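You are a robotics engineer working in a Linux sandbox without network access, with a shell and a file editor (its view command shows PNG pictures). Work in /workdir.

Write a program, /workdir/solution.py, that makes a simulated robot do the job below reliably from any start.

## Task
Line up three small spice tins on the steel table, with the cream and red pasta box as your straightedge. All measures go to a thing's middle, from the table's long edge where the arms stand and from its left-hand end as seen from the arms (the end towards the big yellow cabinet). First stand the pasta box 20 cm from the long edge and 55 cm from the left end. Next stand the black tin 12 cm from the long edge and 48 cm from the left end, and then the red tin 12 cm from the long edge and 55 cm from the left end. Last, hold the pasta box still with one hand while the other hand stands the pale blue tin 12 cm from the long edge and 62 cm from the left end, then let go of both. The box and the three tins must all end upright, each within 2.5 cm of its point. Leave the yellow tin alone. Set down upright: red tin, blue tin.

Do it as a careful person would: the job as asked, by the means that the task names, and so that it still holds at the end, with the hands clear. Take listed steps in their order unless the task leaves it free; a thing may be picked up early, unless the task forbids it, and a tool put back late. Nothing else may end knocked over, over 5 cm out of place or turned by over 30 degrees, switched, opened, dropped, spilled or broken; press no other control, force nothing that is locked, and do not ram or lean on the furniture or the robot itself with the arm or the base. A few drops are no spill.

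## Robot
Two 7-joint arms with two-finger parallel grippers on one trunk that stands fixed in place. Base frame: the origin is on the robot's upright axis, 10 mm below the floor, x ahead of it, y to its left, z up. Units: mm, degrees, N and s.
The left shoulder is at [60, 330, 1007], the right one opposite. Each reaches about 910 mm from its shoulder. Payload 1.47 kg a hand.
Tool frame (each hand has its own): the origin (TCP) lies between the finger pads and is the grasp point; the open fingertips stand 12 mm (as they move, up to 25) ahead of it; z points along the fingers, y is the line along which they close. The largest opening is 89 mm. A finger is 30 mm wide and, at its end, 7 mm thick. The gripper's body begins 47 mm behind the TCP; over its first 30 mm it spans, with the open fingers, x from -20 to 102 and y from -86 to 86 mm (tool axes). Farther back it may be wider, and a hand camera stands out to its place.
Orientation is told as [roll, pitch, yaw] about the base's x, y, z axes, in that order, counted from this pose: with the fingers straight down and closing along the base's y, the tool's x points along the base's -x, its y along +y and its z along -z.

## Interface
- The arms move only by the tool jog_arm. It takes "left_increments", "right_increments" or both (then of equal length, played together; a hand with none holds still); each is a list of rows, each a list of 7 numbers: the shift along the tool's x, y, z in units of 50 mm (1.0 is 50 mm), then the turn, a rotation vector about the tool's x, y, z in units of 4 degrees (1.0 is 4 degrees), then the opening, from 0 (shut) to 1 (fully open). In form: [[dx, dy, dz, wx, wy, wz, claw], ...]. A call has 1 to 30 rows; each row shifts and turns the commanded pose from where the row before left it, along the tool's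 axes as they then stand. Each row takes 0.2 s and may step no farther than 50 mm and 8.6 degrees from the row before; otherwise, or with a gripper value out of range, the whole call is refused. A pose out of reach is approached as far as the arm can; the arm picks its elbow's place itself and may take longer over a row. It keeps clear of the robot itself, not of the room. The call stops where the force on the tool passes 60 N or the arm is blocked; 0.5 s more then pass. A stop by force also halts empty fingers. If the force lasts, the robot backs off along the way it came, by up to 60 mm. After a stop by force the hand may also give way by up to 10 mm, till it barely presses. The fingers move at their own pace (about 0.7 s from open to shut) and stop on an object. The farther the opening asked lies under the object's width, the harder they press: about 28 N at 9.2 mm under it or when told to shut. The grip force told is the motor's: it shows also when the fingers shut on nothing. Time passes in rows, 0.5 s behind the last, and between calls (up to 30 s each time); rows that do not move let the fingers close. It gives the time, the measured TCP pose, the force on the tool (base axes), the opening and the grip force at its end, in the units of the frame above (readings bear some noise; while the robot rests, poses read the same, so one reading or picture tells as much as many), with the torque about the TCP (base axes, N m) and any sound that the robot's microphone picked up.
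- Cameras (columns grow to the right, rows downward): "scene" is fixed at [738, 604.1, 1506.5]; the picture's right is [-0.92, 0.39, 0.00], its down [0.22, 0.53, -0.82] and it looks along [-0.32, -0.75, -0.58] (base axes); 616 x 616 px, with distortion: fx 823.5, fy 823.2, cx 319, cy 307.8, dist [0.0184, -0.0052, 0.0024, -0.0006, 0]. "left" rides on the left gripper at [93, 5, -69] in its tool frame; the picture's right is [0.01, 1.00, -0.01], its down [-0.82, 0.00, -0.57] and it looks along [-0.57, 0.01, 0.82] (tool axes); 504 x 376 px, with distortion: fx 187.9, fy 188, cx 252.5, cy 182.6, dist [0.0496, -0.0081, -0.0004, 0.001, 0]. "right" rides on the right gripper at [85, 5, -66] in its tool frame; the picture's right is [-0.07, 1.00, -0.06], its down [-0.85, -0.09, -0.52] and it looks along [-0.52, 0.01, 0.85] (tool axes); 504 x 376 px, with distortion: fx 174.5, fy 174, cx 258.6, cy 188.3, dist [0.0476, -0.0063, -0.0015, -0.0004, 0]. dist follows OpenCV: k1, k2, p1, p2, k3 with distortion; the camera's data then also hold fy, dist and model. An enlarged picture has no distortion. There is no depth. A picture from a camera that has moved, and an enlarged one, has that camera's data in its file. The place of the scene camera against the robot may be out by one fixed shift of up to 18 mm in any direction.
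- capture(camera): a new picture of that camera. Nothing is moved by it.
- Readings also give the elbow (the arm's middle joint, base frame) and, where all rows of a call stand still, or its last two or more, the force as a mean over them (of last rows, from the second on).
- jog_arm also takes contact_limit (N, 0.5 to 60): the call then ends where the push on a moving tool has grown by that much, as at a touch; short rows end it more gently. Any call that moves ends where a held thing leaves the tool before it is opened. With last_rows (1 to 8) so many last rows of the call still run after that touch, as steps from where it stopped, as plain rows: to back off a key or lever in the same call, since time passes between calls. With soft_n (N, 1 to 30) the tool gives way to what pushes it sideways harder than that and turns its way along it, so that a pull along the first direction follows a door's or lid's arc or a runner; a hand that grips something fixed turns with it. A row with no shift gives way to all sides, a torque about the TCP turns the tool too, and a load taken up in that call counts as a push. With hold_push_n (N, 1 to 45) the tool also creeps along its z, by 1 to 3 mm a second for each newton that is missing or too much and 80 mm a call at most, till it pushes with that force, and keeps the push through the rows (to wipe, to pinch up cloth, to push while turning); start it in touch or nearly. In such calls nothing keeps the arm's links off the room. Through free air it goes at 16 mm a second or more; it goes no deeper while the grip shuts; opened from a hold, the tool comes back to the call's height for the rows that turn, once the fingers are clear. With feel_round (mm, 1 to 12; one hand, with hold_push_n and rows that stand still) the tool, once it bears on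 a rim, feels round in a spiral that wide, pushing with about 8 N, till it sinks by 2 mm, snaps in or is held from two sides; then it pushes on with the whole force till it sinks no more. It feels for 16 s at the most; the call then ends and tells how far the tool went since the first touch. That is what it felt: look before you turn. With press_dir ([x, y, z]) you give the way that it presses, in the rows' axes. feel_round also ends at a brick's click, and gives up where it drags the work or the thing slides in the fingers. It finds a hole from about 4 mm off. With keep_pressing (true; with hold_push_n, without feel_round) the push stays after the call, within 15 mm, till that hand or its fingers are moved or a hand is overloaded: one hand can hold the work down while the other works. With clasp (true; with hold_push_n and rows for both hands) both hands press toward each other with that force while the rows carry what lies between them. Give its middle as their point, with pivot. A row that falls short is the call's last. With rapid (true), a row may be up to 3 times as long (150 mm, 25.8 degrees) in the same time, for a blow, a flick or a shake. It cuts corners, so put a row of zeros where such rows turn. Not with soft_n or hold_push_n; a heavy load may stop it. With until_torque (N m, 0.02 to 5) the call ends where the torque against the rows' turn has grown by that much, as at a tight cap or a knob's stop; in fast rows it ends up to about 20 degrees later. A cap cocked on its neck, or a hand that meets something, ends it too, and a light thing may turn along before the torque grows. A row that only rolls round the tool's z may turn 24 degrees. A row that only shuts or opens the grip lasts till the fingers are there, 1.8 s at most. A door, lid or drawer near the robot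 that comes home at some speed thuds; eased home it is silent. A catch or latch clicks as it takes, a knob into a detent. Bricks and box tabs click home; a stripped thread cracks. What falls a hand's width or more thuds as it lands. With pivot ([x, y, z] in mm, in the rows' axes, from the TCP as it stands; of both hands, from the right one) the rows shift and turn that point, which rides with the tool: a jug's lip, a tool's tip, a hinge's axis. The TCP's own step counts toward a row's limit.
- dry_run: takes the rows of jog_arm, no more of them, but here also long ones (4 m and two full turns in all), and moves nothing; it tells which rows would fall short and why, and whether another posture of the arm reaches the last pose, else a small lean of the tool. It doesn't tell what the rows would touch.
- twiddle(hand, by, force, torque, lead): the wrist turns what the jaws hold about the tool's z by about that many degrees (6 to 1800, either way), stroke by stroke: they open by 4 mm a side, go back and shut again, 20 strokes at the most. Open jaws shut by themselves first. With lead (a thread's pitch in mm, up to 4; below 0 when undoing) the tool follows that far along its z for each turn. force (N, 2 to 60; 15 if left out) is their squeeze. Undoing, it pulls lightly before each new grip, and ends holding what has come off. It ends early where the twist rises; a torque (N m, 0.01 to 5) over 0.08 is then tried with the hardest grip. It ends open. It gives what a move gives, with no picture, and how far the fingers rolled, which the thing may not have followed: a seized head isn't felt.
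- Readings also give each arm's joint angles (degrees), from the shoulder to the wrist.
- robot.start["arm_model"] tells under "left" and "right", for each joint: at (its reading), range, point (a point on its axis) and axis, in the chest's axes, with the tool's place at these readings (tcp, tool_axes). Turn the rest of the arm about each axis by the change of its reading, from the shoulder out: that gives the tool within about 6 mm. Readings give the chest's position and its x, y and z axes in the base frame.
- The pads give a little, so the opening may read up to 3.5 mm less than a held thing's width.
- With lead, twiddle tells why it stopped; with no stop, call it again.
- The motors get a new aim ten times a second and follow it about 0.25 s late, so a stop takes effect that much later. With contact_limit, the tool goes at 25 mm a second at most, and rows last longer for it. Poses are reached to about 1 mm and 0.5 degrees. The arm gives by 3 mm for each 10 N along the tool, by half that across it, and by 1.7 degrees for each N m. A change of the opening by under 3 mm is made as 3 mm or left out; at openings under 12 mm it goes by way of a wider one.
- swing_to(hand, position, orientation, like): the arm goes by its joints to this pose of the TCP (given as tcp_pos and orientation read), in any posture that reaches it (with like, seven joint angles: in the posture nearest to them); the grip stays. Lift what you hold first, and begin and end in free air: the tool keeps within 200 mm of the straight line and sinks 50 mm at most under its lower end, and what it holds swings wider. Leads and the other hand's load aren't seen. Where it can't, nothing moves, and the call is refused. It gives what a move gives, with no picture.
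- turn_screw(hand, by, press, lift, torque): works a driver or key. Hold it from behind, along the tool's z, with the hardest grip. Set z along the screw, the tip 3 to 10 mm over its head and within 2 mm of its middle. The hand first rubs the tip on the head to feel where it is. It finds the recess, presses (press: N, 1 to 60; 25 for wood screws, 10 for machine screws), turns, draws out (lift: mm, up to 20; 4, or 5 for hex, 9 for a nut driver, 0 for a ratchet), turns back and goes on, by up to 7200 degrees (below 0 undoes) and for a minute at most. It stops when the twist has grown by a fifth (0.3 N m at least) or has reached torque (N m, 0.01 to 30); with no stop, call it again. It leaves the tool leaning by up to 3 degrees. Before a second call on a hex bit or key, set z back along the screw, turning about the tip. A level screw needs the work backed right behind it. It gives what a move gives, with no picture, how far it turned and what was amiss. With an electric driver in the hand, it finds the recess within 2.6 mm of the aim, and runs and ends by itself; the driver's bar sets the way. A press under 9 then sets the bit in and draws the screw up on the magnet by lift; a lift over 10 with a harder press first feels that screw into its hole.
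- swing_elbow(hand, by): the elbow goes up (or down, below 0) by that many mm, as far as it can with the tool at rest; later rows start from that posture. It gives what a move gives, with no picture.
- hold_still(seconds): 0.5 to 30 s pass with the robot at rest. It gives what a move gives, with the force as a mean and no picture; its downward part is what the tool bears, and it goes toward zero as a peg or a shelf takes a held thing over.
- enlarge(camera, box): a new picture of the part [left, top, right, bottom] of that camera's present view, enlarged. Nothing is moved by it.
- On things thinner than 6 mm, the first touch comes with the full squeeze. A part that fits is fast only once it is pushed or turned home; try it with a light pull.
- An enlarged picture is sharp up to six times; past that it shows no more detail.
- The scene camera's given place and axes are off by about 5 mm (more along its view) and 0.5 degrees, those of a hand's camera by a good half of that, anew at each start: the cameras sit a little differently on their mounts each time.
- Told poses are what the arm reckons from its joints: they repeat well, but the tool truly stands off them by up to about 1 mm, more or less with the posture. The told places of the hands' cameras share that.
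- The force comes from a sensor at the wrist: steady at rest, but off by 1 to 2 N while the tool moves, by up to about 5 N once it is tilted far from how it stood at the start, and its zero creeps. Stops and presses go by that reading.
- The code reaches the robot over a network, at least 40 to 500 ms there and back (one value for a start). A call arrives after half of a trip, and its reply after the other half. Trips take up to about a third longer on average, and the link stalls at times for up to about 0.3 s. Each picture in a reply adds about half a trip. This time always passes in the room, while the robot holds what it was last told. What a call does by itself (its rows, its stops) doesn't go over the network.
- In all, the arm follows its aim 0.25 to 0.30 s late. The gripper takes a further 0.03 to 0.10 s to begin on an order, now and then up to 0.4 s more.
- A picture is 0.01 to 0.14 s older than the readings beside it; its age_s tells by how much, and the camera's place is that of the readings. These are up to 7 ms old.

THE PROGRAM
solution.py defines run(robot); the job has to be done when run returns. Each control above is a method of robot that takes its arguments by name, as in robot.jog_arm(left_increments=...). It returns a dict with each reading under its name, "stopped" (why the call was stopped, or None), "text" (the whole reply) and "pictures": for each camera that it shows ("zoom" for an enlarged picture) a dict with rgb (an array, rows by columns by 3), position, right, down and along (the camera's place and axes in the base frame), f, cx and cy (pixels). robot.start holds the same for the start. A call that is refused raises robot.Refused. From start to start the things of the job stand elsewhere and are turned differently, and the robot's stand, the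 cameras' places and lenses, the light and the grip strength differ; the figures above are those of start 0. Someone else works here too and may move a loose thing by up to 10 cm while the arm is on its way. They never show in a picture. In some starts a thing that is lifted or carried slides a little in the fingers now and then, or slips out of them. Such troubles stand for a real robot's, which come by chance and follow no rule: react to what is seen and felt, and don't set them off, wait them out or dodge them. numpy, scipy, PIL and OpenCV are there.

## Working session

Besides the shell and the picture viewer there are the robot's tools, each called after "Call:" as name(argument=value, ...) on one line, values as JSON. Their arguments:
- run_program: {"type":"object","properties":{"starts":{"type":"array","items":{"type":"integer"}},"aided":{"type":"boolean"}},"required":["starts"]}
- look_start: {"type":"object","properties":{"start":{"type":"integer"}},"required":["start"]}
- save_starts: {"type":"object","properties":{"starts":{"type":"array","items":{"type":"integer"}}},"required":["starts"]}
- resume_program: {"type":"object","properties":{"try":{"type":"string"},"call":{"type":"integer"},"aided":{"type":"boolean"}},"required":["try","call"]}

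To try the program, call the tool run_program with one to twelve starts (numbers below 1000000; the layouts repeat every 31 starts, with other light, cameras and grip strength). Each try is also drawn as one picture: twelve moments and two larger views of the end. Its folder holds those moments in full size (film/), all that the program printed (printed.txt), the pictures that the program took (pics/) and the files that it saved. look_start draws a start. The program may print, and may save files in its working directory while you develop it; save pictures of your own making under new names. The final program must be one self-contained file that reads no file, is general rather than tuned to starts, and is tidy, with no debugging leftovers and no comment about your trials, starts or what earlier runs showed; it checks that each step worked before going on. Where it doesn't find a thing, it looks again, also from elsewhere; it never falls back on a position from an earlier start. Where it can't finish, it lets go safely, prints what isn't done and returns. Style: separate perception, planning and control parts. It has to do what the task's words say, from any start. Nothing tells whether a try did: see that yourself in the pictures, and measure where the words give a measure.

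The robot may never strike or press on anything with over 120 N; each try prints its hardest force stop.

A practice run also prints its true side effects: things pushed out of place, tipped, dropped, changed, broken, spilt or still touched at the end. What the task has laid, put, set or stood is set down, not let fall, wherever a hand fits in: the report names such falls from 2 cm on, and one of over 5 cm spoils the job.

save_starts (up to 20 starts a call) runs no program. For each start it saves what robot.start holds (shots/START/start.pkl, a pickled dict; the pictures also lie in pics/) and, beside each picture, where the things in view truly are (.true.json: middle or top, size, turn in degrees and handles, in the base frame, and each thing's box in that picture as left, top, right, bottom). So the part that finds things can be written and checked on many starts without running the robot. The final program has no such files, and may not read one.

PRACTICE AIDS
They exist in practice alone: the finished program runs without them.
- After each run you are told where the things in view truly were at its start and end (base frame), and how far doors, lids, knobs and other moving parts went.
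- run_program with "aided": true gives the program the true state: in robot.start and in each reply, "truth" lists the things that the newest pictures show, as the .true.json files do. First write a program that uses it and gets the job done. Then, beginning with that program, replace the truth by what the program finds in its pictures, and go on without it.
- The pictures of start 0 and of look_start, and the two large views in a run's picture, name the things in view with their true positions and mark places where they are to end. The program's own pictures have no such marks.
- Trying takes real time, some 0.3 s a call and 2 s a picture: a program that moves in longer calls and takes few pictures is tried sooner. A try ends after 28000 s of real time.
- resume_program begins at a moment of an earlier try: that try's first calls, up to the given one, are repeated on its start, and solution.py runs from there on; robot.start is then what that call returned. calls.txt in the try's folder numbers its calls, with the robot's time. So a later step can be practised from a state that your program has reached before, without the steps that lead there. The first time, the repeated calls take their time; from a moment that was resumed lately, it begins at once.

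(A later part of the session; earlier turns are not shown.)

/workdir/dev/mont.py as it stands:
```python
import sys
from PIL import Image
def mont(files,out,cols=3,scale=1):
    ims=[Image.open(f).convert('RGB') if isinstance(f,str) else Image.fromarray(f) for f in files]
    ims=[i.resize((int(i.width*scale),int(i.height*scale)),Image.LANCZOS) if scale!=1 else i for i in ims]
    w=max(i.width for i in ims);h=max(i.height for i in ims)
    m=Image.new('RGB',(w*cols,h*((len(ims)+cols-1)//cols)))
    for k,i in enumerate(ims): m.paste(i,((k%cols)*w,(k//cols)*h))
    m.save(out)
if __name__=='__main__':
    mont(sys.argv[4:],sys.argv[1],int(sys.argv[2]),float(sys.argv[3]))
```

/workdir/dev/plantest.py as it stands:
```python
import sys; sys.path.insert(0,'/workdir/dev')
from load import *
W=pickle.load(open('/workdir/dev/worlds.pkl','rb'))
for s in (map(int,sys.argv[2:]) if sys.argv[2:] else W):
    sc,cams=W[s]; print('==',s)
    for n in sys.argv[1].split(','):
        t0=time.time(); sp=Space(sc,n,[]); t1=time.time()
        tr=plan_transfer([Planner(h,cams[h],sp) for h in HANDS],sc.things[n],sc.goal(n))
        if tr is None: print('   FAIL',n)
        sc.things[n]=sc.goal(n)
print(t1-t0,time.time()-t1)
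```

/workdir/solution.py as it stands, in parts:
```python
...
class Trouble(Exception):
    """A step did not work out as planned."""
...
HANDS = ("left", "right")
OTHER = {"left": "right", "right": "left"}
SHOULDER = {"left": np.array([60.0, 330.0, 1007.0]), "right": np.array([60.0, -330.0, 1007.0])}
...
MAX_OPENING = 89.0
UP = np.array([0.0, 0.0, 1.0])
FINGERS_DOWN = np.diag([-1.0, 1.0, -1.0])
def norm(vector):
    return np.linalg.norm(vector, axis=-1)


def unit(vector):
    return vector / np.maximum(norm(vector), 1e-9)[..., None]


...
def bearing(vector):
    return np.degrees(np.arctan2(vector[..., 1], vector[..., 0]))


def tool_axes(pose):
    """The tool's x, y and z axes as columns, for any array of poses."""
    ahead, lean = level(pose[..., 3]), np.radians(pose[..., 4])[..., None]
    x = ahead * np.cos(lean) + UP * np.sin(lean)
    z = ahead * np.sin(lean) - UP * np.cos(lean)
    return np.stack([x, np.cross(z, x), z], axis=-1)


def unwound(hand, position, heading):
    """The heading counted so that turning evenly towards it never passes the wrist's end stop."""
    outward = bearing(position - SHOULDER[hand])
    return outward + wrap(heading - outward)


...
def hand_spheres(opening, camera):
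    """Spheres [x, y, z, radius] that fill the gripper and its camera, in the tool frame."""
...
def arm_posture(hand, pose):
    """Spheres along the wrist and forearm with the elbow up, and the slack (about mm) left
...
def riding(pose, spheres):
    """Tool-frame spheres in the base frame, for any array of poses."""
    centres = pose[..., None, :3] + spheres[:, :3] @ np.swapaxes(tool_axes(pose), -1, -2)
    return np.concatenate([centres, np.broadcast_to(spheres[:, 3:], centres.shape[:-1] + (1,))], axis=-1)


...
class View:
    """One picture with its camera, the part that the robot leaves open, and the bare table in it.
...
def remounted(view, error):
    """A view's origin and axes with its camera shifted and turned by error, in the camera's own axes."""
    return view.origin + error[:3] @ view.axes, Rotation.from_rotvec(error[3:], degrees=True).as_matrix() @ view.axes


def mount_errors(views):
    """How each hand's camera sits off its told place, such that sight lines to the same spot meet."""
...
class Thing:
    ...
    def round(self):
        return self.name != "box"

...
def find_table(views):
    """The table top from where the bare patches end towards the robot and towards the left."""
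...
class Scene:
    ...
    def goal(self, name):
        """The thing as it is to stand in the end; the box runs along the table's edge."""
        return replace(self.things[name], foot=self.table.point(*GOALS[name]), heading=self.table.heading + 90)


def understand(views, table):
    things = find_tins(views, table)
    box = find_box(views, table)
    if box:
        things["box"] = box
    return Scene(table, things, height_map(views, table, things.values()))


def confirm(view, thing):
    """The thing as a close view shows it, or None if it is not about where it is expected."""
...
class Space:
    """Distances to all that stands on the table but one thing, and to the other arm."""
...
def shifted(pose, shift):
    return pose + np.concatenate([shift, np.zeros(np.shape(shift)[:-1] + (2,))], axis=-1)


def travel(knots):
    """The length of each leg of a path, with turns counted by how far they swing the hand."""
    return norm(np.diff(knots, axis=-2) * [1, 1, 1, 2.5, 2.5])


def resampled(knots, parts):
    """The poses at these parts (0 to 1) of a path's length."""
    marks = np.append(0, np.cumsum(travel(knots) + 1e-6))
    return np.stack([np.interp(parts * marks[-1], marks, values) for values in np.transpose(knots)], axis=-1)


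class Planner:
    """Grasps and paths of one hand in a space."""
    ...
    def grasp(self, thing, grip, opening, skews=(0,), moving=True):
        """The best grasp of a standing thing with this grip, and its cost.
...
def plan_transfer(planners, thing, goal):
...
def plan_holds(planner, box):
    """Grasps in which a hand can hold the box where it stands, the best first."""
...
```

View /workdir/dev/v.png

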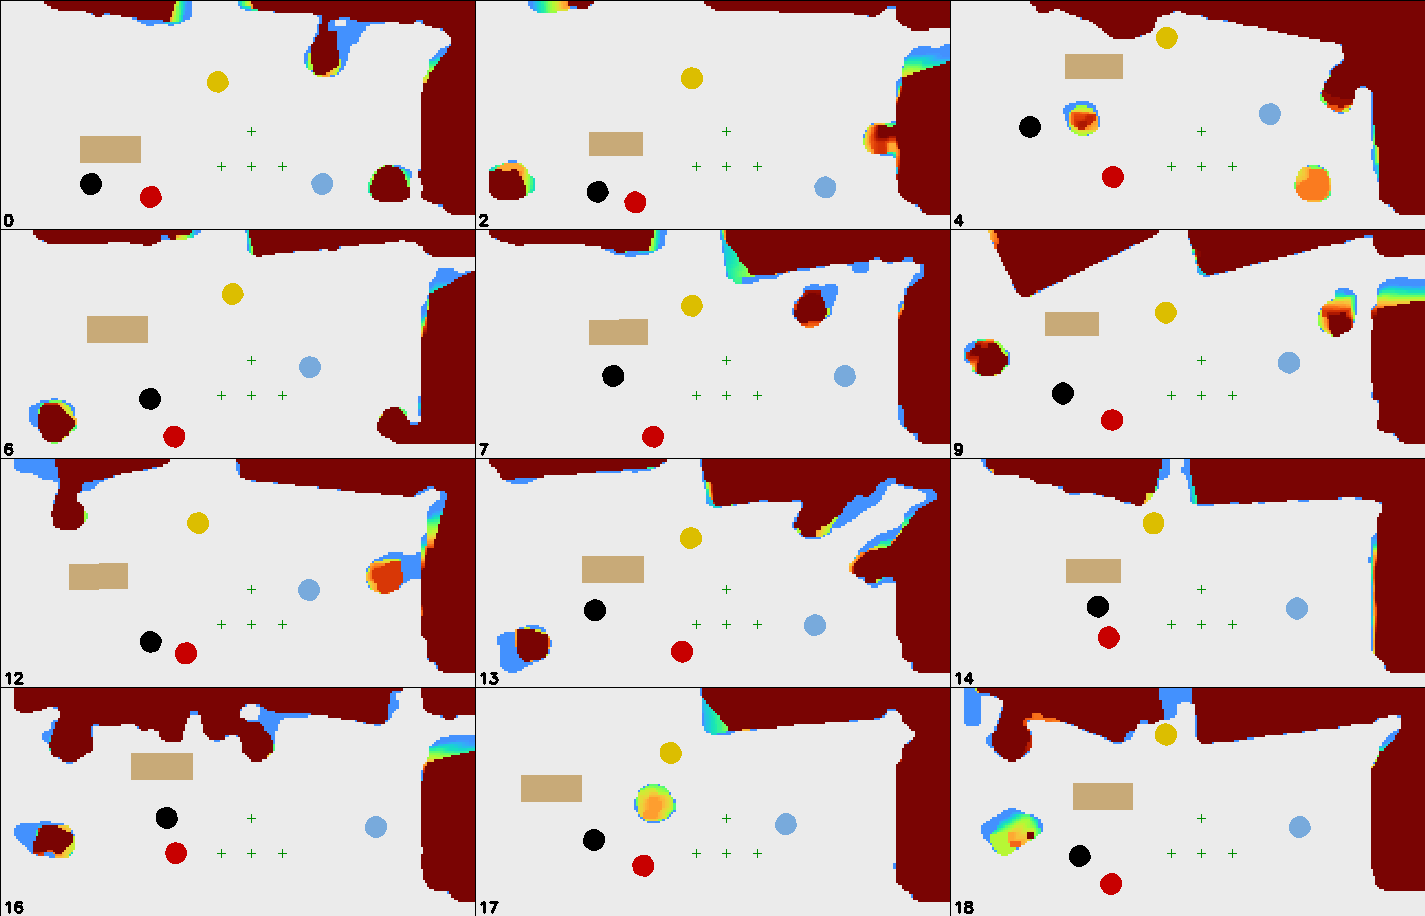

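```bash
cd /workdir && cat > src/50_control.py <<'E'
# =====================================================================================
# Control
# =====================================================================================

FAST, CARRYING, NEAR, FEELING = 40.0, 20.0, 8.0, 1.5  # mm per row


class Arms:
    """The two arms: readings, checked moves and pictures."""

    def __init__(self, robot):
        self.robot, self.state = robot, robot.start
        self.asked_opening = {hand: MAX_OPENING for hand in HANDS}
        self.camera = {hand: (robot.start["pictures"][hand]["position"] - self.position(hand)) @ self.axes(hand)
                       for hand in HANDS}

    def position(self, hand):
        return np.array(self.state[hand + "_tcp_pos"], float)

    def axes(self, hand):
        return Rotation.from_euler("xyz", self.state[hand + "_orientation"], degrees=True).as_matrix() @ FINGERS_DOWN

    def pose(self, hand):
        position, (x, y, z) = self.position(hand), self.axes(hand).T
        return np.array([*position, unwound(hand, position, bearing(y) + 90), np.degrees(np.arctan2(x[2], -z[2]))])

    def opening(self, hand):
        return self.state[hand + "_width"]

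    def spheres(self, hand, pose=None):
        pose = self.pose(hand) if pose is None else pose
        return np.vstack([riding(pose, hand_spheres(self.opening(hand), self.camera[hand])), arm_posture(hand, pose)[0]])

    def view(self, hand, picture=None):
        picture = picture or self.robot.capture(camera=hand)["pictures"][hand]
        DBG(hand, picture, self.state)
        return View(hand, picture, np.vstack([self.spheres(one) for one in HANDS]))

    def _rows(self, hand, poses):
        position, axes, rows = self.position(hand), self.axes(hand), []
        for pose in poses:
            turn = Rotation.from_matrix(axes.T @ tool_axes(pose)).as_rotvec(degrees=True)
            rows.append([*((pose[:3] - position) @ axes / 50), *(turn / 4), self.asked_opening[hand] / MAX_OPENING])
            position, axes = pose[:3], tool_axes(pose)
        return {hand + "_increments": np.array(rows).tolist()}

    def reaches(self, hand, knots):
        """Whether the robot itself finds this path in reach."""
        knots = np.vstack([self.pose(hand), knots])
        marks = np.cumsum(travel(knots)) / travel(knots).sum()
        parts = np.sort(np.append(marks, np.linspace(0, 1, 32 - len(marks))[1:-1]))
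        text = self.robot.dry_run(**self._rows(hand, resampled(knots, parts)))["text"]
        if "fall short" in text: print("DBG", text, np.round(marks, 2))
        return "fall short" not in text

    def move(self, paths, step, contact=None):
        """Move each hand through its knots, all in time with each other. Returns why it stopped early, if it did."""
        timed = {}
        for hand, knots in paths.items():
            knots = np.vstack([self.pose(hand), knots])
            legs = np.diff(knots, axis=0)
            rows = np.maximum(norm(legs[:, :3]) / step, norm(legs[:, 3:]) / min(7, step / 4))
            timed[hand] = knots, np.append(0, np.cumsum(rows + 1e-6))
        count = int(np.ceil(max(marks[-1] for _, marks in timed.values())))
        for parts in np.array_split(np.arange(1, count + 1) / count, (count + 29) // 30):
            order, aims = {} if contact is None else {"contact_limit": contact}, {}
            for hand, (knots, marks) in timed.items():
                poses = np.column_stack([np.interp(parts * marks[-1], marks, values) for values in knots.T])
                order.update(self._rows(hand, poses))
                aims[hand] = poses[-1]
            self.state = self.robot.jog_arm(**order)
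            for hand, aim in aims.items(): print("DBG move", self.state["t"], hand, np.round(aim), np.round(self.pose(hand) - aim, 1), self.state[hand + "_contact_force"], self.state[hand + "_wrist_torque"], self.opening(hand), self.state[hand + "_grasp_force"], np.round(self.state[hand + "_joint angles"]), self.state["stopped"] or ""); DBG(hand, None, self.state)
            if self.state["stopped"]:
                return self.state["stopped"]
            for hand, aim in aims.items():
                if travel(np.array([aim, self.pose(hand)]))[0] > 8:
                    return f"the {hand} hand fell short"
        return None

    def go(self, paths, step, contact=None):
        """A move that has to run to its end."""
        stopped = self.move(paths, step, contact)
        if stopped:
            raise Trouble(stopped)

    def set_fingers(self, hand, opening):
        self.asked_opening[hand] = float(np.clip(opening, 0, MAX_OPENING))
        row = [0.0] * 6 + [self.asked_opening[hand] / MAX_OPENING]
        self.state = self.robot.jog_arm(**{hand + "_increments": [row, row]})
        print("DBG fingers", self.state["t"], hand, round(opening, 1), self.opening(hand), self.state[hand + "_grasp_force"], self.state[hand + "_contact_force"], self.state[hand + "_wrist_torque"], self.state["stopped"] or "")

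    def holds(self, hand, thing):
        return abs(self.opening(hand) + 1.5 - thing.size[1]) < 6 and self.state[hand + "_grasp_force"] > 5


E
cat > src/60_task.py <<'E'
# =====================================================================================
# The task
# =====================================================================================

# Poses above everything on the table from which the hand cameras look it over.
STATIONS = {
    "left": np.array([[360, 150, 1400, 10, 42], [560, 70, 1330, -15, 35], [720, 280, 1290, -10, 40],
                      [560, 540, 1320, -35, 35], [360, 490, 1400, -20, 42]], float),
    "right": np.array([[360, -490, 1400, 20, 42], [560, -540, 1320, 35, 35], [720, -300, 1290, 10, 40],
                       [580, -80, 1330, 20, 35], [360, -150, 1400, -10, 42]], float),
}
REST = {"left": np.array([400, 470, 1340, 0, 35.0]), "right": np.array([400, -470, 1340, 0, 35.0])}
CLOSE_ENOUGH = 13.0


class Job:
    def __init__(self, robot):
        self.arms = Arms(robot)
        self.first_views = [self.arms.view(hand, robot.start["pictures"][hand]) for hand in HANDS]
        self.mounts = self.scene = None

    def raise_hands(self):
        """From the start pose: up first, then round to face the table."""
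        paths = {}
        for hand in HANDS:
            pose = self.arms.pose(hand)
            outward = (pose[:3] - SHOULDER[hand]) * [1, 1, 0]
            pose[:3] = SHOULDER[hand] + unit(outward) * min(norm(outward), 400) + 280 * UP
            paths[hand] = [pose, [*pose[:3], 0, 35]]
        self.arms.go(paths, FAST)

    def corrected(self, view):
        view.origin, view.axes = remounted(view, self.mounts[view.hand])
        return view

    def survey(self):
        views = []
        for stations in zip(*(STATIONS[hand] for hand in HANDS)):
            self.arms.go(dict(zip(HANDS, stations)), FAST)
            views += [self.arms.view(hand) for hand in HANDS]
        self.arms.go(REST, FAST)
        self.mounts = self.mounts or mount_errors(self.first_views + views)
        views = [self.corrected(view) for view in views]
        table = self.scene.table if self.scene else find_table(views)
        self.scene = understand(views, table)
        print("DBG table", table, {n: (np.round(t.foot), np.round(t.size), round(t.heading)) for n, t in self.scene.things.items()})
        DBG("scene", None, dict(table=vars(table), things={n: vars(t) for n, t in self.scene.things.items()}, heights=self.scene.heights, mounts=self.mounts, cams=self.arms.camera))

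    def planner(self, hand, without, other_pose=None):
        other = self.arms.spheres(OTHER[hand], REST[OTHER[hand]] if other_pose is None else other_pose)
        return Planner(hand, self.arms.camera[hand], Space(self.scene, without, other))

    def travel_to(self, hand, pose):
        planner = self.planner(hand, None, self.arms.pose(OTHER[hand]))
        path = planner.path(self.arms.pose(hand), pose, self.arms.asked_opening[hand])
        if path is None or not self.arms.reaches(hand, path):
            raise Trouble(f"no clear way for the {hand} hand")
        self.arms.go({hand: path}, FAST)

    def rest(self, hand):
        if norm(self.arms.position(hand) - REST[hand][:3]) > 20:
            self.travel_to(hand, REST[hand])

    def look_at(self, hand, name):
        thing = confirm(self.corrected(self.arms.view(hand)), self.scene.things[name])
        if thing is None:
            raise Trouble(f"the {name} is not where it was")
        return thing

    def take(self, hand, name, grasp):
        arms, thing = self.arms, self.scene.things[name]
        arms.asked_opening[hand] = grasp.opening
        self.travel_to(hand, grasp.above)
        self.look_at(hand, name)
        arms.go({hand: [grasp.above, grasp.pose]}, NEAR, contact=7)
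        self.look_at(hand, name)
        arms.set_fingers(hand, thing.size[1] - 12)
        if not arms.holds(hand, thing):
            raise Trouble(f"the fingers missed the {name}")

    def let_go(self, hand, grasp):
        self.arms.set_fingers(hand, grasp.opening)
        self.arms.go({hand: grasp.above}, NEAR)

    def carry_out(self, plan):
        arms, hand, name = self.arms, plan.hand, plan.goal.name
        self.take(hand, name, plan.pick)
        arms.go({hand: plan.path[0]}, NEAR)
        arms.go({hand: plan.path}, CARRYING)
        arms.view(hand)  # DBG
        if not arms.move({hand: shifted(plan.place.pose, -8 * UP)}, FEELING, contact=5):
            print("DBG no touch")
        self.scene.things[name] = plan.goal
        self.let_go(hand, plan.place)
        self.look_at(hand, name)

    def stand(self, name):
        plan = plan_transfer([self.planner(hand, name) for hand in HANDS], self.scene.things[name], self.scene.goal(name))
        self.rest(OTHER[plan.hand])
        self.carry_out(plan)

    def stand_by_held_box(self, name):
        for hold in plan_holds(self.planner("left", "box"), self.scene.things["box"])[:20:4]:
            plan = plan_transfer([self.planner("right", name, hold.pose)], self.scene.things[name], self.scene.goal(name))
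            if plan:
                break
        self.rest("right")
        self.take("left", "box", hold)
        self.carry_out(plan)
        self.let_go("left", hold)


def run(robot):
    job = Job(robot)
    try:
        job.raise_hands()
        job.survey()
        for name in ("box", "black", "red"):
            job.stand(name)
        job.stand_by_held_box("blue")
        for hand in HANDS[::-1]:
            job.rest(hand)
    except Trouble as trouble:
        print("Not done:", trouble)
E
cat > dev/dbg_tail.py <<'E'


import builtins as _b, pickle as _pk
np.set_printoptions(suppress=True, linewidth=250, legacy="1.25")
_LOG, _TXT = [], []
def DBG(hand, picture, state):
    _LOG.append((hand, picture, {k: v for k, v in state.items() if k not in ("pictures",)}))
    _TXT.append(f"   [log {len(_LOG)-1}: picture {hand}]") if picture is not None else None
    if "sound" in state.get("text", "") or "heard" in state.get("text", ""): _TXT.append("SOUND " + str([l for l in state["text"].split("\n") if "sound" in l or "heard" in l]))
def print(*a):
    s = " ".join(str(x) for x in a); _TXT.append(s)
    if not s.startswith("DBG"): _b.print(s[:200])
_run = run
def run(robot):
    try: _run(robot)
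    finally:
        open("dbg.txt", "w").write("\n".join(_TXT) + "\n"); _pk.dump(_LOG, open("dbg.pkl", "wb"))
E
cat > dev/build.sh <<'E'
#!/bin/bash
# dev build: src/*.py + debug tail -> solution.py
cd /workdir; cat src/*.py dev/dbg_tail.py > solution.py; python3 -m py_compile solution.py
E
chmod +x dev/build.sh; dev/build.sh; python3 - <<'E'
import sys; sys.path.insert(0,'dev')
from load import *
for h in HANDS: print(arm_posture(h,STATIONS[h])[1])
E
python3 dev/plantest.py box,black,red,blue 0 4 16
```

```text
[74.7 44.4 33.9  7.7 67.2]
[67.2  7.7 34.2 38.9 74.7]
== 0
DBG plan box left 5.1 [ 78.  37. 142.   4.] [ 621.  209. 1051.  -93.   78.] 89.0 [ 645. -114. 1051.  -93.   78.] 30.0
DBG plan black right 0.9 [50.  0. 40.  1.] [540. 217. 951.  -8.  50.] 89.0 [563. -80. 951. -15.  50.] 30.0
DBG plan red right 4.6 [-20.   0.  40.   1.] [504.  83. 952. 158. -20.] 89.0 [ 561. -152.  952. -135.  -20.] 30.0
DBG plan blue right 2.6 [-10.   0.  40.   1.] [ 513. -308.  952.   97.  -10.] 89.0 [ 558. -221.  952. -128.  -10.] 30.0
== 4
DBG plan box left 17.5 [ 48.  36. 175.   6.] [ 776.  236. 1080.  -67.   48.] 89.0 [ 651.  -21. 1080.  -85.   48.] 89.0
DBG plan black left 0.9 [-10.   0.  40.   1.] [631. 331. 947. 105. -10.] 89.0 [ 568.    4.  947. -172.  -10.] 30.0
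DBG plan red right 4.2 [-20.   0.  40.   1.] [532. 134. 947. 180. -20.] 89.0 [ 574.  -67.  947. -128.  -20.] 30.0
DBG plan blue right 4.0 [-15.   0.  40.   1.] [ 704. -209.  947.  158.  -15.] 89.0 [ 580. -136.  947. -120.  -15.] 36.0
== 16
DBG plan box right 19.5 [ 90.  38. 171.   5.] [ 767.  -53. 1073.   60.   90.] 89.0 [ 630. -243. 1073.   84.   90.] 30.0
DBG plan black right 1.3 [-10.   0.  40.   1.] [655.  -8. 946. 165. -10.] 89.0 [ 562. -122.  946.  143.  -10.] 36.0
DBG plan red right 5.0 [-15.   0.  40.   1.] [573. -20. 946. 112. -15.] 89.0 [ 554. -193.  946. -142.  -15.] 30.0
DBG plan blue right 2.7 [-10.   0.  40.   1.] [ 585. -478.  946.   75.  -10.] 89.0 [ 547. -262.  946. -135.  -10.] 30.0
0.3899703025817871 1.0832104682922363
```

```bash
cd /workdir && ls && wc -l src/*.py && cat dev/build.sh dev/dbg_tail.py && cat src/00* src/10_model.py src/20_view.py
```

```text
__pycache__
dev
pics
runs
shots
solution.py
src
start0
  134 src/10_model.py
  145 src/20_view.py
  364 src/30_find.py
  225 src/40_plan.py
   95 src/50_control.py
  124 src/60_task.py
 1087 total
#!/bin/bash
# dev build: src/*.py + debug tail -> solution.py
cd /workdir; cat src/*.py dev/dbg_tail.py > solution.py; python3 -m py_compile solution.py


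import builtins as _b, pickle as _pk
np.set_printoptions(suppress=True, linewidth=250, legacy="1.25")
_LOG, _TXT = [], []
def DBG(hand, picture, state):
    _LOG.append((hand, picture, {k: v for k, v in state.items() if k not in ("pictures",)}))
    _TXT.append(f"   [log {len(_LOG)-1}: picture {hand}]") if picture is not None else None
    if "sound" in state.get("text", "") or "heard" in state.get("text", ""): _TXT.append("SOUND " + str([l for l in state["text"].split("\n") if "sound" in l or "heard" in l]))
def print(*a):
    s = " ".join(str(x) for x in a); _TXT.append(s)
    if not s.startswith("DBG"): _b.print(s[:200])
_run = run
def run(robot):
    try: _run(robot)
    finally:
        open("dbg.txt", "w").write("\n".join(_TXT) + "\n"); _pk.dump(_LOG, open("dbg.pkl", "wb"))
"""Line up three spice tins in front of the pasta box on the steel table.

Parts: the robot's geometry, perception (pictures to a model of the table top),
planning (grasps and paths in that model), control (moves with checks) and the task.
Units are mm, degrees and N, in the base frame.
"""
from dataclasses import dataclass, field, replace

import cv2
import numpy as np
from scipy import ndimage, optimize, signal
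from scipy.spatial.transform import Rotation

# Where each thing's middle is to stand: (from the long edge, from the left end).
GOALS = {"box": (200, 550), "black": (120, 480), "red": (120, 550), "blue": (120, 620)}
TIN_DIAMETER, TIN_HEIGHT = 48.0, 62.0


class Trouble(Exception):
    """A step did not work out as planned."""


# =====================================================================================
# Geometry of the robot
#
# A hand's pose is [x, y, z, heading, lean]. The fingers always close along a level line.
# Heading is the compass direction of the hand's camera side; lean swings the fingers
# from straight down towards that side.
# =====================================================================================

HANDS = ("left", "right")
OTHER = {"left": "right", "right": "left"}
SHOULDER = {"left": np.array([60.0, 330.0, 1007.0]), "right": np.array([60.0, -330.0, 1007.0])}
UPPER_ARM, FOREARM, WRIST_OFFSET, HAND_LENGTH = 297.7, 351.2, 76.0, 247.0
MAX_OPENING = 89.0
UP = np.array([0.0, 0.0, 1.0])
FINGERS_DOWN = np.diag([-1.0, 1.0, -1.0])


def norm(vector):
    return np.linalg.norm(vector, axis=-1)


def unit(vector):
    return vector / np.maximum(norm(vector), 1e-9)[..., None]


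def dot(a, b):
    return np.sum(a * b, axis=-1)


def across(vector, axis):
    """The unit direction of the part of vector that is square to the unit axis."""
    return unit(vector - dot(vector, axis)[..., None] * axis)


def wrap(angle, period=360.0):
    return (angle + period / 2) % period - period / 2


def level(heading):
    """The level unit vector with this compass direction."""
    angle = np.radians(heading)
    return np.stack([np.cos(angle), np.sin(angle), np.zeros_like(angle)], axis=-1)


def bearing(vector):
    return np.degrees(np.arctan2(vector[..., 1], vector[..., 0]))


def tool_axes(pose):
    """The tool's x, y and z axes as columns, for any array of poses."""
    ahead, lean = level(pose[..., 3]), np.radians(pose[..., 4])[..., None]
    x = ahead * np.cos(lean) + UP * np.sin(lean)
    z = ahead * np.sin(lean) - UP * np.cos(lean)
    return np.stack([x, np.cross(z, x), z], axis=-1)


def unwound(hand, position, heading):
    """The heading counted so that turning evenly towards it never passes the wrist's end stop."""
    outward = bearing(position - SHOULDER[hand])
    return outward + wrap(heading - outward)


def fingertip(opening):
    """How far the fingertips stand ahead of the TCP; the linkage swings them out as they shut."""
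    return np.sqrt(54.7 ** 2 - (opening / 2 - 9.5) ** 2) - 29.0


def hand_spheres(opening, camera):
    """Spheres [x, y, z, radius] that fill the gripper and its camera, in the tool frame."""
    tip, half = fingertip(opening), opening / 2
    housing = np.asarray(camera) + [7, 0, -12]
    strut = np.array([35.0, 0.0, -122.0])
    spheres = [[*housing, 21], [*(0.6 * housing + 0.4 * strut), 10], [*(0.3 * housing + 0.7 * strut), 10],
               [0, 0, -163, 46], [0, 0, -205, 42], [0, 0, -HAND_LENGTH, 42]]
    for side in (-1, 1):
        spheres += [[x, side * (half + 7), tip - back, 7.5] for x in (-9, 9) for back in (6, 19, 32)]
        spheres += [[0, side * (half + 10), tip - 47, 13], [0, side * (half + 25), tip - 62, 13],
                    [0, side * (half + 29), -66, 15]]
        spheres += [[x, side * y, -62, 17] for x in (-11, 11) for y in (12, 36)]
        spheres += [[0, side * 22, -92, 31], [0, side * 14, -125, 37]]
    return np.array(spheres, float)


def arm_posture(hand, pose):
    """Spheres along the wrist and forearm with the elbow up, and the slack (about mm) left
    before the arm is stretched or a wrist joint is at its end."""
    axes = tool_axes(pose)
    x, z = axes[..., 0], axes[..., 2]
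    shoulder = SHOULDER[hand]
    back = pose[..., :3] - HAND_LENGTH * z
    elbow = shoulder + 200 * UP
    for _ in range(3):
        offset = across(elbow + 75 * UP - back, z)
        wrist = back + WRIST_OFFSET * offset
        span = norm(wrist - shoulder)
        line = unit(wrist - shoulder)
        along = np.clip((span ** 2 + UPPER_ARM ** 2 - FOREARM ** 2) / (2 * span), -UPPER_ARM, UPPER_ARM)
        elbow = shoulder + along[..., None] * line + np.sqrt(UPPER_ARM ** 2 - along ** 2)[..., None] * across(UP, line)
    roll = np.degrees(np.arccos(np.clip(-dot(offset, x), -1, 1)))
    bend = np.degrees(np.arccos(np.clip(dot(unit(wrist - elbow - 75 * UP), z), -1, 1)))
    slack = np.minimum.reduce([UPPER_ARM + FOREARM - span, span - 200, 2 * (165 - roll), 2 * (bend - 10)])
    centres = [(wrist + back) / 2 + 15 * z] + [wrist + part * (elbow - wrist) for part in (0, 0.2, 0.4, 0.6, 0.8)]
    radii = np.broadcast_to(np.array([46.0, 62, 58, 52, 50, 50])[:, None], slack.shape + (6, 1))
    return np.concatenate([np.stack(centres, axis=-2), radii], axis=-1), slack


def riding(pose, spheres):
    """Tool-frame spheres in the base frame, for any array of poses."""
    centres = pose[..., None, :3] + spheres[:, :3] @ np.swapaxes(tool_axes(pose), -1, -2)
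    return np.concatenate([centres, np.broadcast_to(spheres[:, 3:], centres.shape[:-1] + (1,))], axis=-1)


# =====================================================================================
# Perception
# =====================================================================================

def disc(radius):
    return cv2.getStructuringElement(cv2.MORPH_ELLIPSE, (2 * radius + 1, 2 * radius + 1))


def morph(mask, operation, radius):
    return cv2.morphologyEx(mask.astype(np.uint8), operation, disc(radius)).astype(bool)


def blur(image, sigma):
    return cv2.GaussianBlur(np.asarray(image, np.float32), (0, 0), sigma)


def sample(image, pixels):
    """The image's values at an array of [column, row] places; 0 outside it."""
    flat = pixels.reshape(-1, 2).astype(np.float32)
    padded = np.resize(flat, (len(flat) // 1024 + 1, 1024, 2))
    values = cv2.remap(np.asarray(image, np.float32), padded, None, cv2.INTER_LINEAR)
    return values.reshape(-1, *image.shape[2:])[:len(flat)].reshape(pixels.shape[:-1] + image.shape[2:])


class View:
    """One picture with its camera, the part that the robot leaves open, and the bare table in it.

    colour holds [lightness, redness, yellowness] as logarithms against the table's own
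    colour, which takes out the camera's brightness and colour cast.
    """

    def __init__(self, hand, picture, robot_spheres):
        self.hand, self.rgb = hand, np.ascontiguousarray(picture["rgb"], np.uint8)
        self.origin = np.array(picture["position"], float)
        self.axes = np.array([picture["right"], picture["down"], picture["along"]], float)
        self.focal = np.array([picture["f"], picture.get("fy", picture["f"])], float)
        self.centre = np.array([picture["cx"], picture["cy"]], float)
        self.distortion = np.array(picture.get("dist", np.zeros(5)), float)
        red, green, blue = np.moveaxis(np.log(self.rgb.astype(np.float32) + 12), -1, 0)
        self.colour = np.dstack([(red + green + blue) / 3, red - green, (red + green) / 2 - blue])
        self.open = ~self._covered(robot_spheres)
        self.bare = self._bare_table()

    def project(self, points):
        """[column, row] of each point; far outside the picture for those out of view."""
        local = (points - self.origin) @ self.axes.T
        depth = np.maximum(local[..., 2], 1e-3)
        x, y = local[..., 0] / depth, local[..., 1] / depth
        shrink = np.minimum(1, 20 / np.maximum(np.hypot(x, y), 1e-9))
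        x, y = x * shrink, y * shrink
        k1, k2, p1, p2 = self.distortion[:4]
        r2 = np.minimum(x * x + y * y, norm(self.centre / self.focal) ** 2)
        gain = 1 + k1 * r2 + k2 * r2 * r2
        bent = np.stack([x * gain + 2 * p1 * x * y + p2 * (r2 + 2 * x * x),
                         y * gain + 2 * p2 * x * y + p1 * (r2 + 2 * y * y)], axis=-1)
        return bent * self.focal + self.centre

    def rays(self, pixels):
        matrix = np.array([[self.focal[0], 0, self.centre[0]], [0, self.focal[1], self.centre[1]], [0, 0, 1]])
        flat = cv2.undistortPoints(np.array(pixels, float).reshape(-1, 1, 2), matrix, self.distortion)[:, 0]
        return np.column_stack([flat, np.ones(len(flat))]) @ self.axes

    def sees(self, points):
        return sample(self.open, self.project(points)) > 0.99

    def outline(self, points):
        """The mask of the convex body with these corner points."""
        mask = np.zeros(self.colour.shape[:2], np.uint8)
        cv2.fillConvexPoly(mask, cv2.convexHull(np.round(self.project(points)).astype(np.int32)), 1)
        return mask.astype(bool)

    def _covered(self, spheres):
        mask = np.zeros(self.colour.shape[:2], bool)
        turn = np.linspace(0, 2 * np.pi, 16, endpoint=False)[:, None]
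        for *centre, radius in spheres:
            sight = centre - self.origin
            if sight @ self.axes[2] > 0.5 * radius and norm(sight) > 1.5 * radius:
                side = across(self.axes[0], unit(sight))
                ring = np.cos(turn) * side + np.sin(turn) * np.cross(unit(sight), side)
                mask |= self.outline(centre + (radius + 6) * ring)
        return mask

    def _bare_table(self):
        """Large, smooth patches of the commonest bright colour. Also balances colour on it."""
        soft = blur(self.colour, 1.0)
        soft[..., 1:] = blur(self.colour, 1.6)[..., 1:]
        slope = np.zeros(soft.shape[:2], np.float32)
        for order in ((1, 0), (0, 1)):
            change = cv2.Sobel(soft, cv2.CV_32F, *order) / 8
            # A shadow's slope is the same over a wide patch, so its median there cancels it.
            coded = np.clip(change[..., 0], -0.025, 0.025) * 4000 + 128.5
            change[..., 0] -= (cv2.medianBlur(coded.astype(np.uint8), 11) - 128.0) / 4000
            slope = np.hypot(slope, norm(change))
        bright = self.open & (soft[..., 0] > np.percentile(soft[..., 0][self.open], 92) - 0.3)
        calm = bright & (slope <= np.percentile(slope[bright], 60))
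        white = np.median(soft[calm], axis=0)
        self.colour -= white
        soft -= white
        limit = max(0.008, 3.4 * np.median(slope[calm])) * np.exp(-1.2 * np.minimum(soft[..., 0], 0))
        plain = self.open & (slope < limit) & (norm(soft[..., 1:]) < 0.06) & (soft[..., 0] > -0.6)
        labels, _ = ndimage.label(morph(~ndimage.binary_opening(~plain, np.ones((2, 2))), cv2.MORPH_ERODE, 4))
        areas = np.bincount(labels.ravel())
        areas[0] = 0
        return ndimage.binary_dilation((areas > 0.08 * areas.max())[labels], iterations=9, mask=plain)


def remounted(view, error):
    """A view's origin and axes with its camera shifted and turned by error, in the camera's own axes."""
    return view.origin + error[:3] @ view.axes, Rotation.from_rotvec(error[3:], degrees=True).as_matrix() @ view.axes


def mount_errors(views):
    """How each hand's camera sits off its told place, such that sight lines to the same spot meet."""
    sift, matcher = cv2.SIFT_create(contrastThreshold=0.015, enable_precise_upscale=True), cv2.BFMatcher()
    spots = []
    for view in views:
        places, looks = sift.detectAndCompute(cv2.cvtColor(view.rgb, cv2.COLOR_RGB2GRAY), view.open.astype(np.uint8))
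        if len(places) > 10:
            spots.append((view, unit(view.rays([place.pt for place in places])) @ view.axes.T, looks))
    pairs = []
    for index, (view_a, rays_a, looks_a) in enumerate(spots):
        for view_b, rays_b, looks_b in spots[:index]:
            same = [best for best, second in matcher.knnMatch(looks_a, looks_b, k=2) if best.distance < 0.75 * second.distance]
            pairs.append((view_a, rays_a[[m.queryIdx for m in same]], view_b, rays_b[[m.trainIdx for m in same]]))
    usual = np.array([3, 3, 3, 0.3, 0.3, 0.3])

    def by_hand(values):
        return dict(zip(HANDS, values.reshape(2, 6) * usual))

    def misses(values, spread):
        errors, gaps = by_hand(values), [values]
        for view_a, rays_a, view_b, rays_b in pairs:
            origin_a, axes_a = remounted(view_a, errors[view_a.hand])
            origin_b, axes_b = remounted(view_b, errors[view_b.hand])
            plane_a, plane_b = np.cross(origin_b - origin_a, rays_a @ axes_a), np.cross(origin_b - origin_a, rays_b @ axes_b)
            gap = np.degrees(dot(plane_a, rays_b @ axes_b) / (np.hypot(norm(plane_a), norm(plane_b)) + 1)) / spread
            gaps.append(gap / np.sqrt(1 + gap ** 2))
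        return np.concatenate(gaps)

    values = np.zeros(12)
    for spread in (1.0, 0.5, 0.25):
        values = optimize.least_squares(misses, values, args=(spread,), max_nfev=15).x
    return by_hand(values)

cat: 'src/00*': No such file or directory
```

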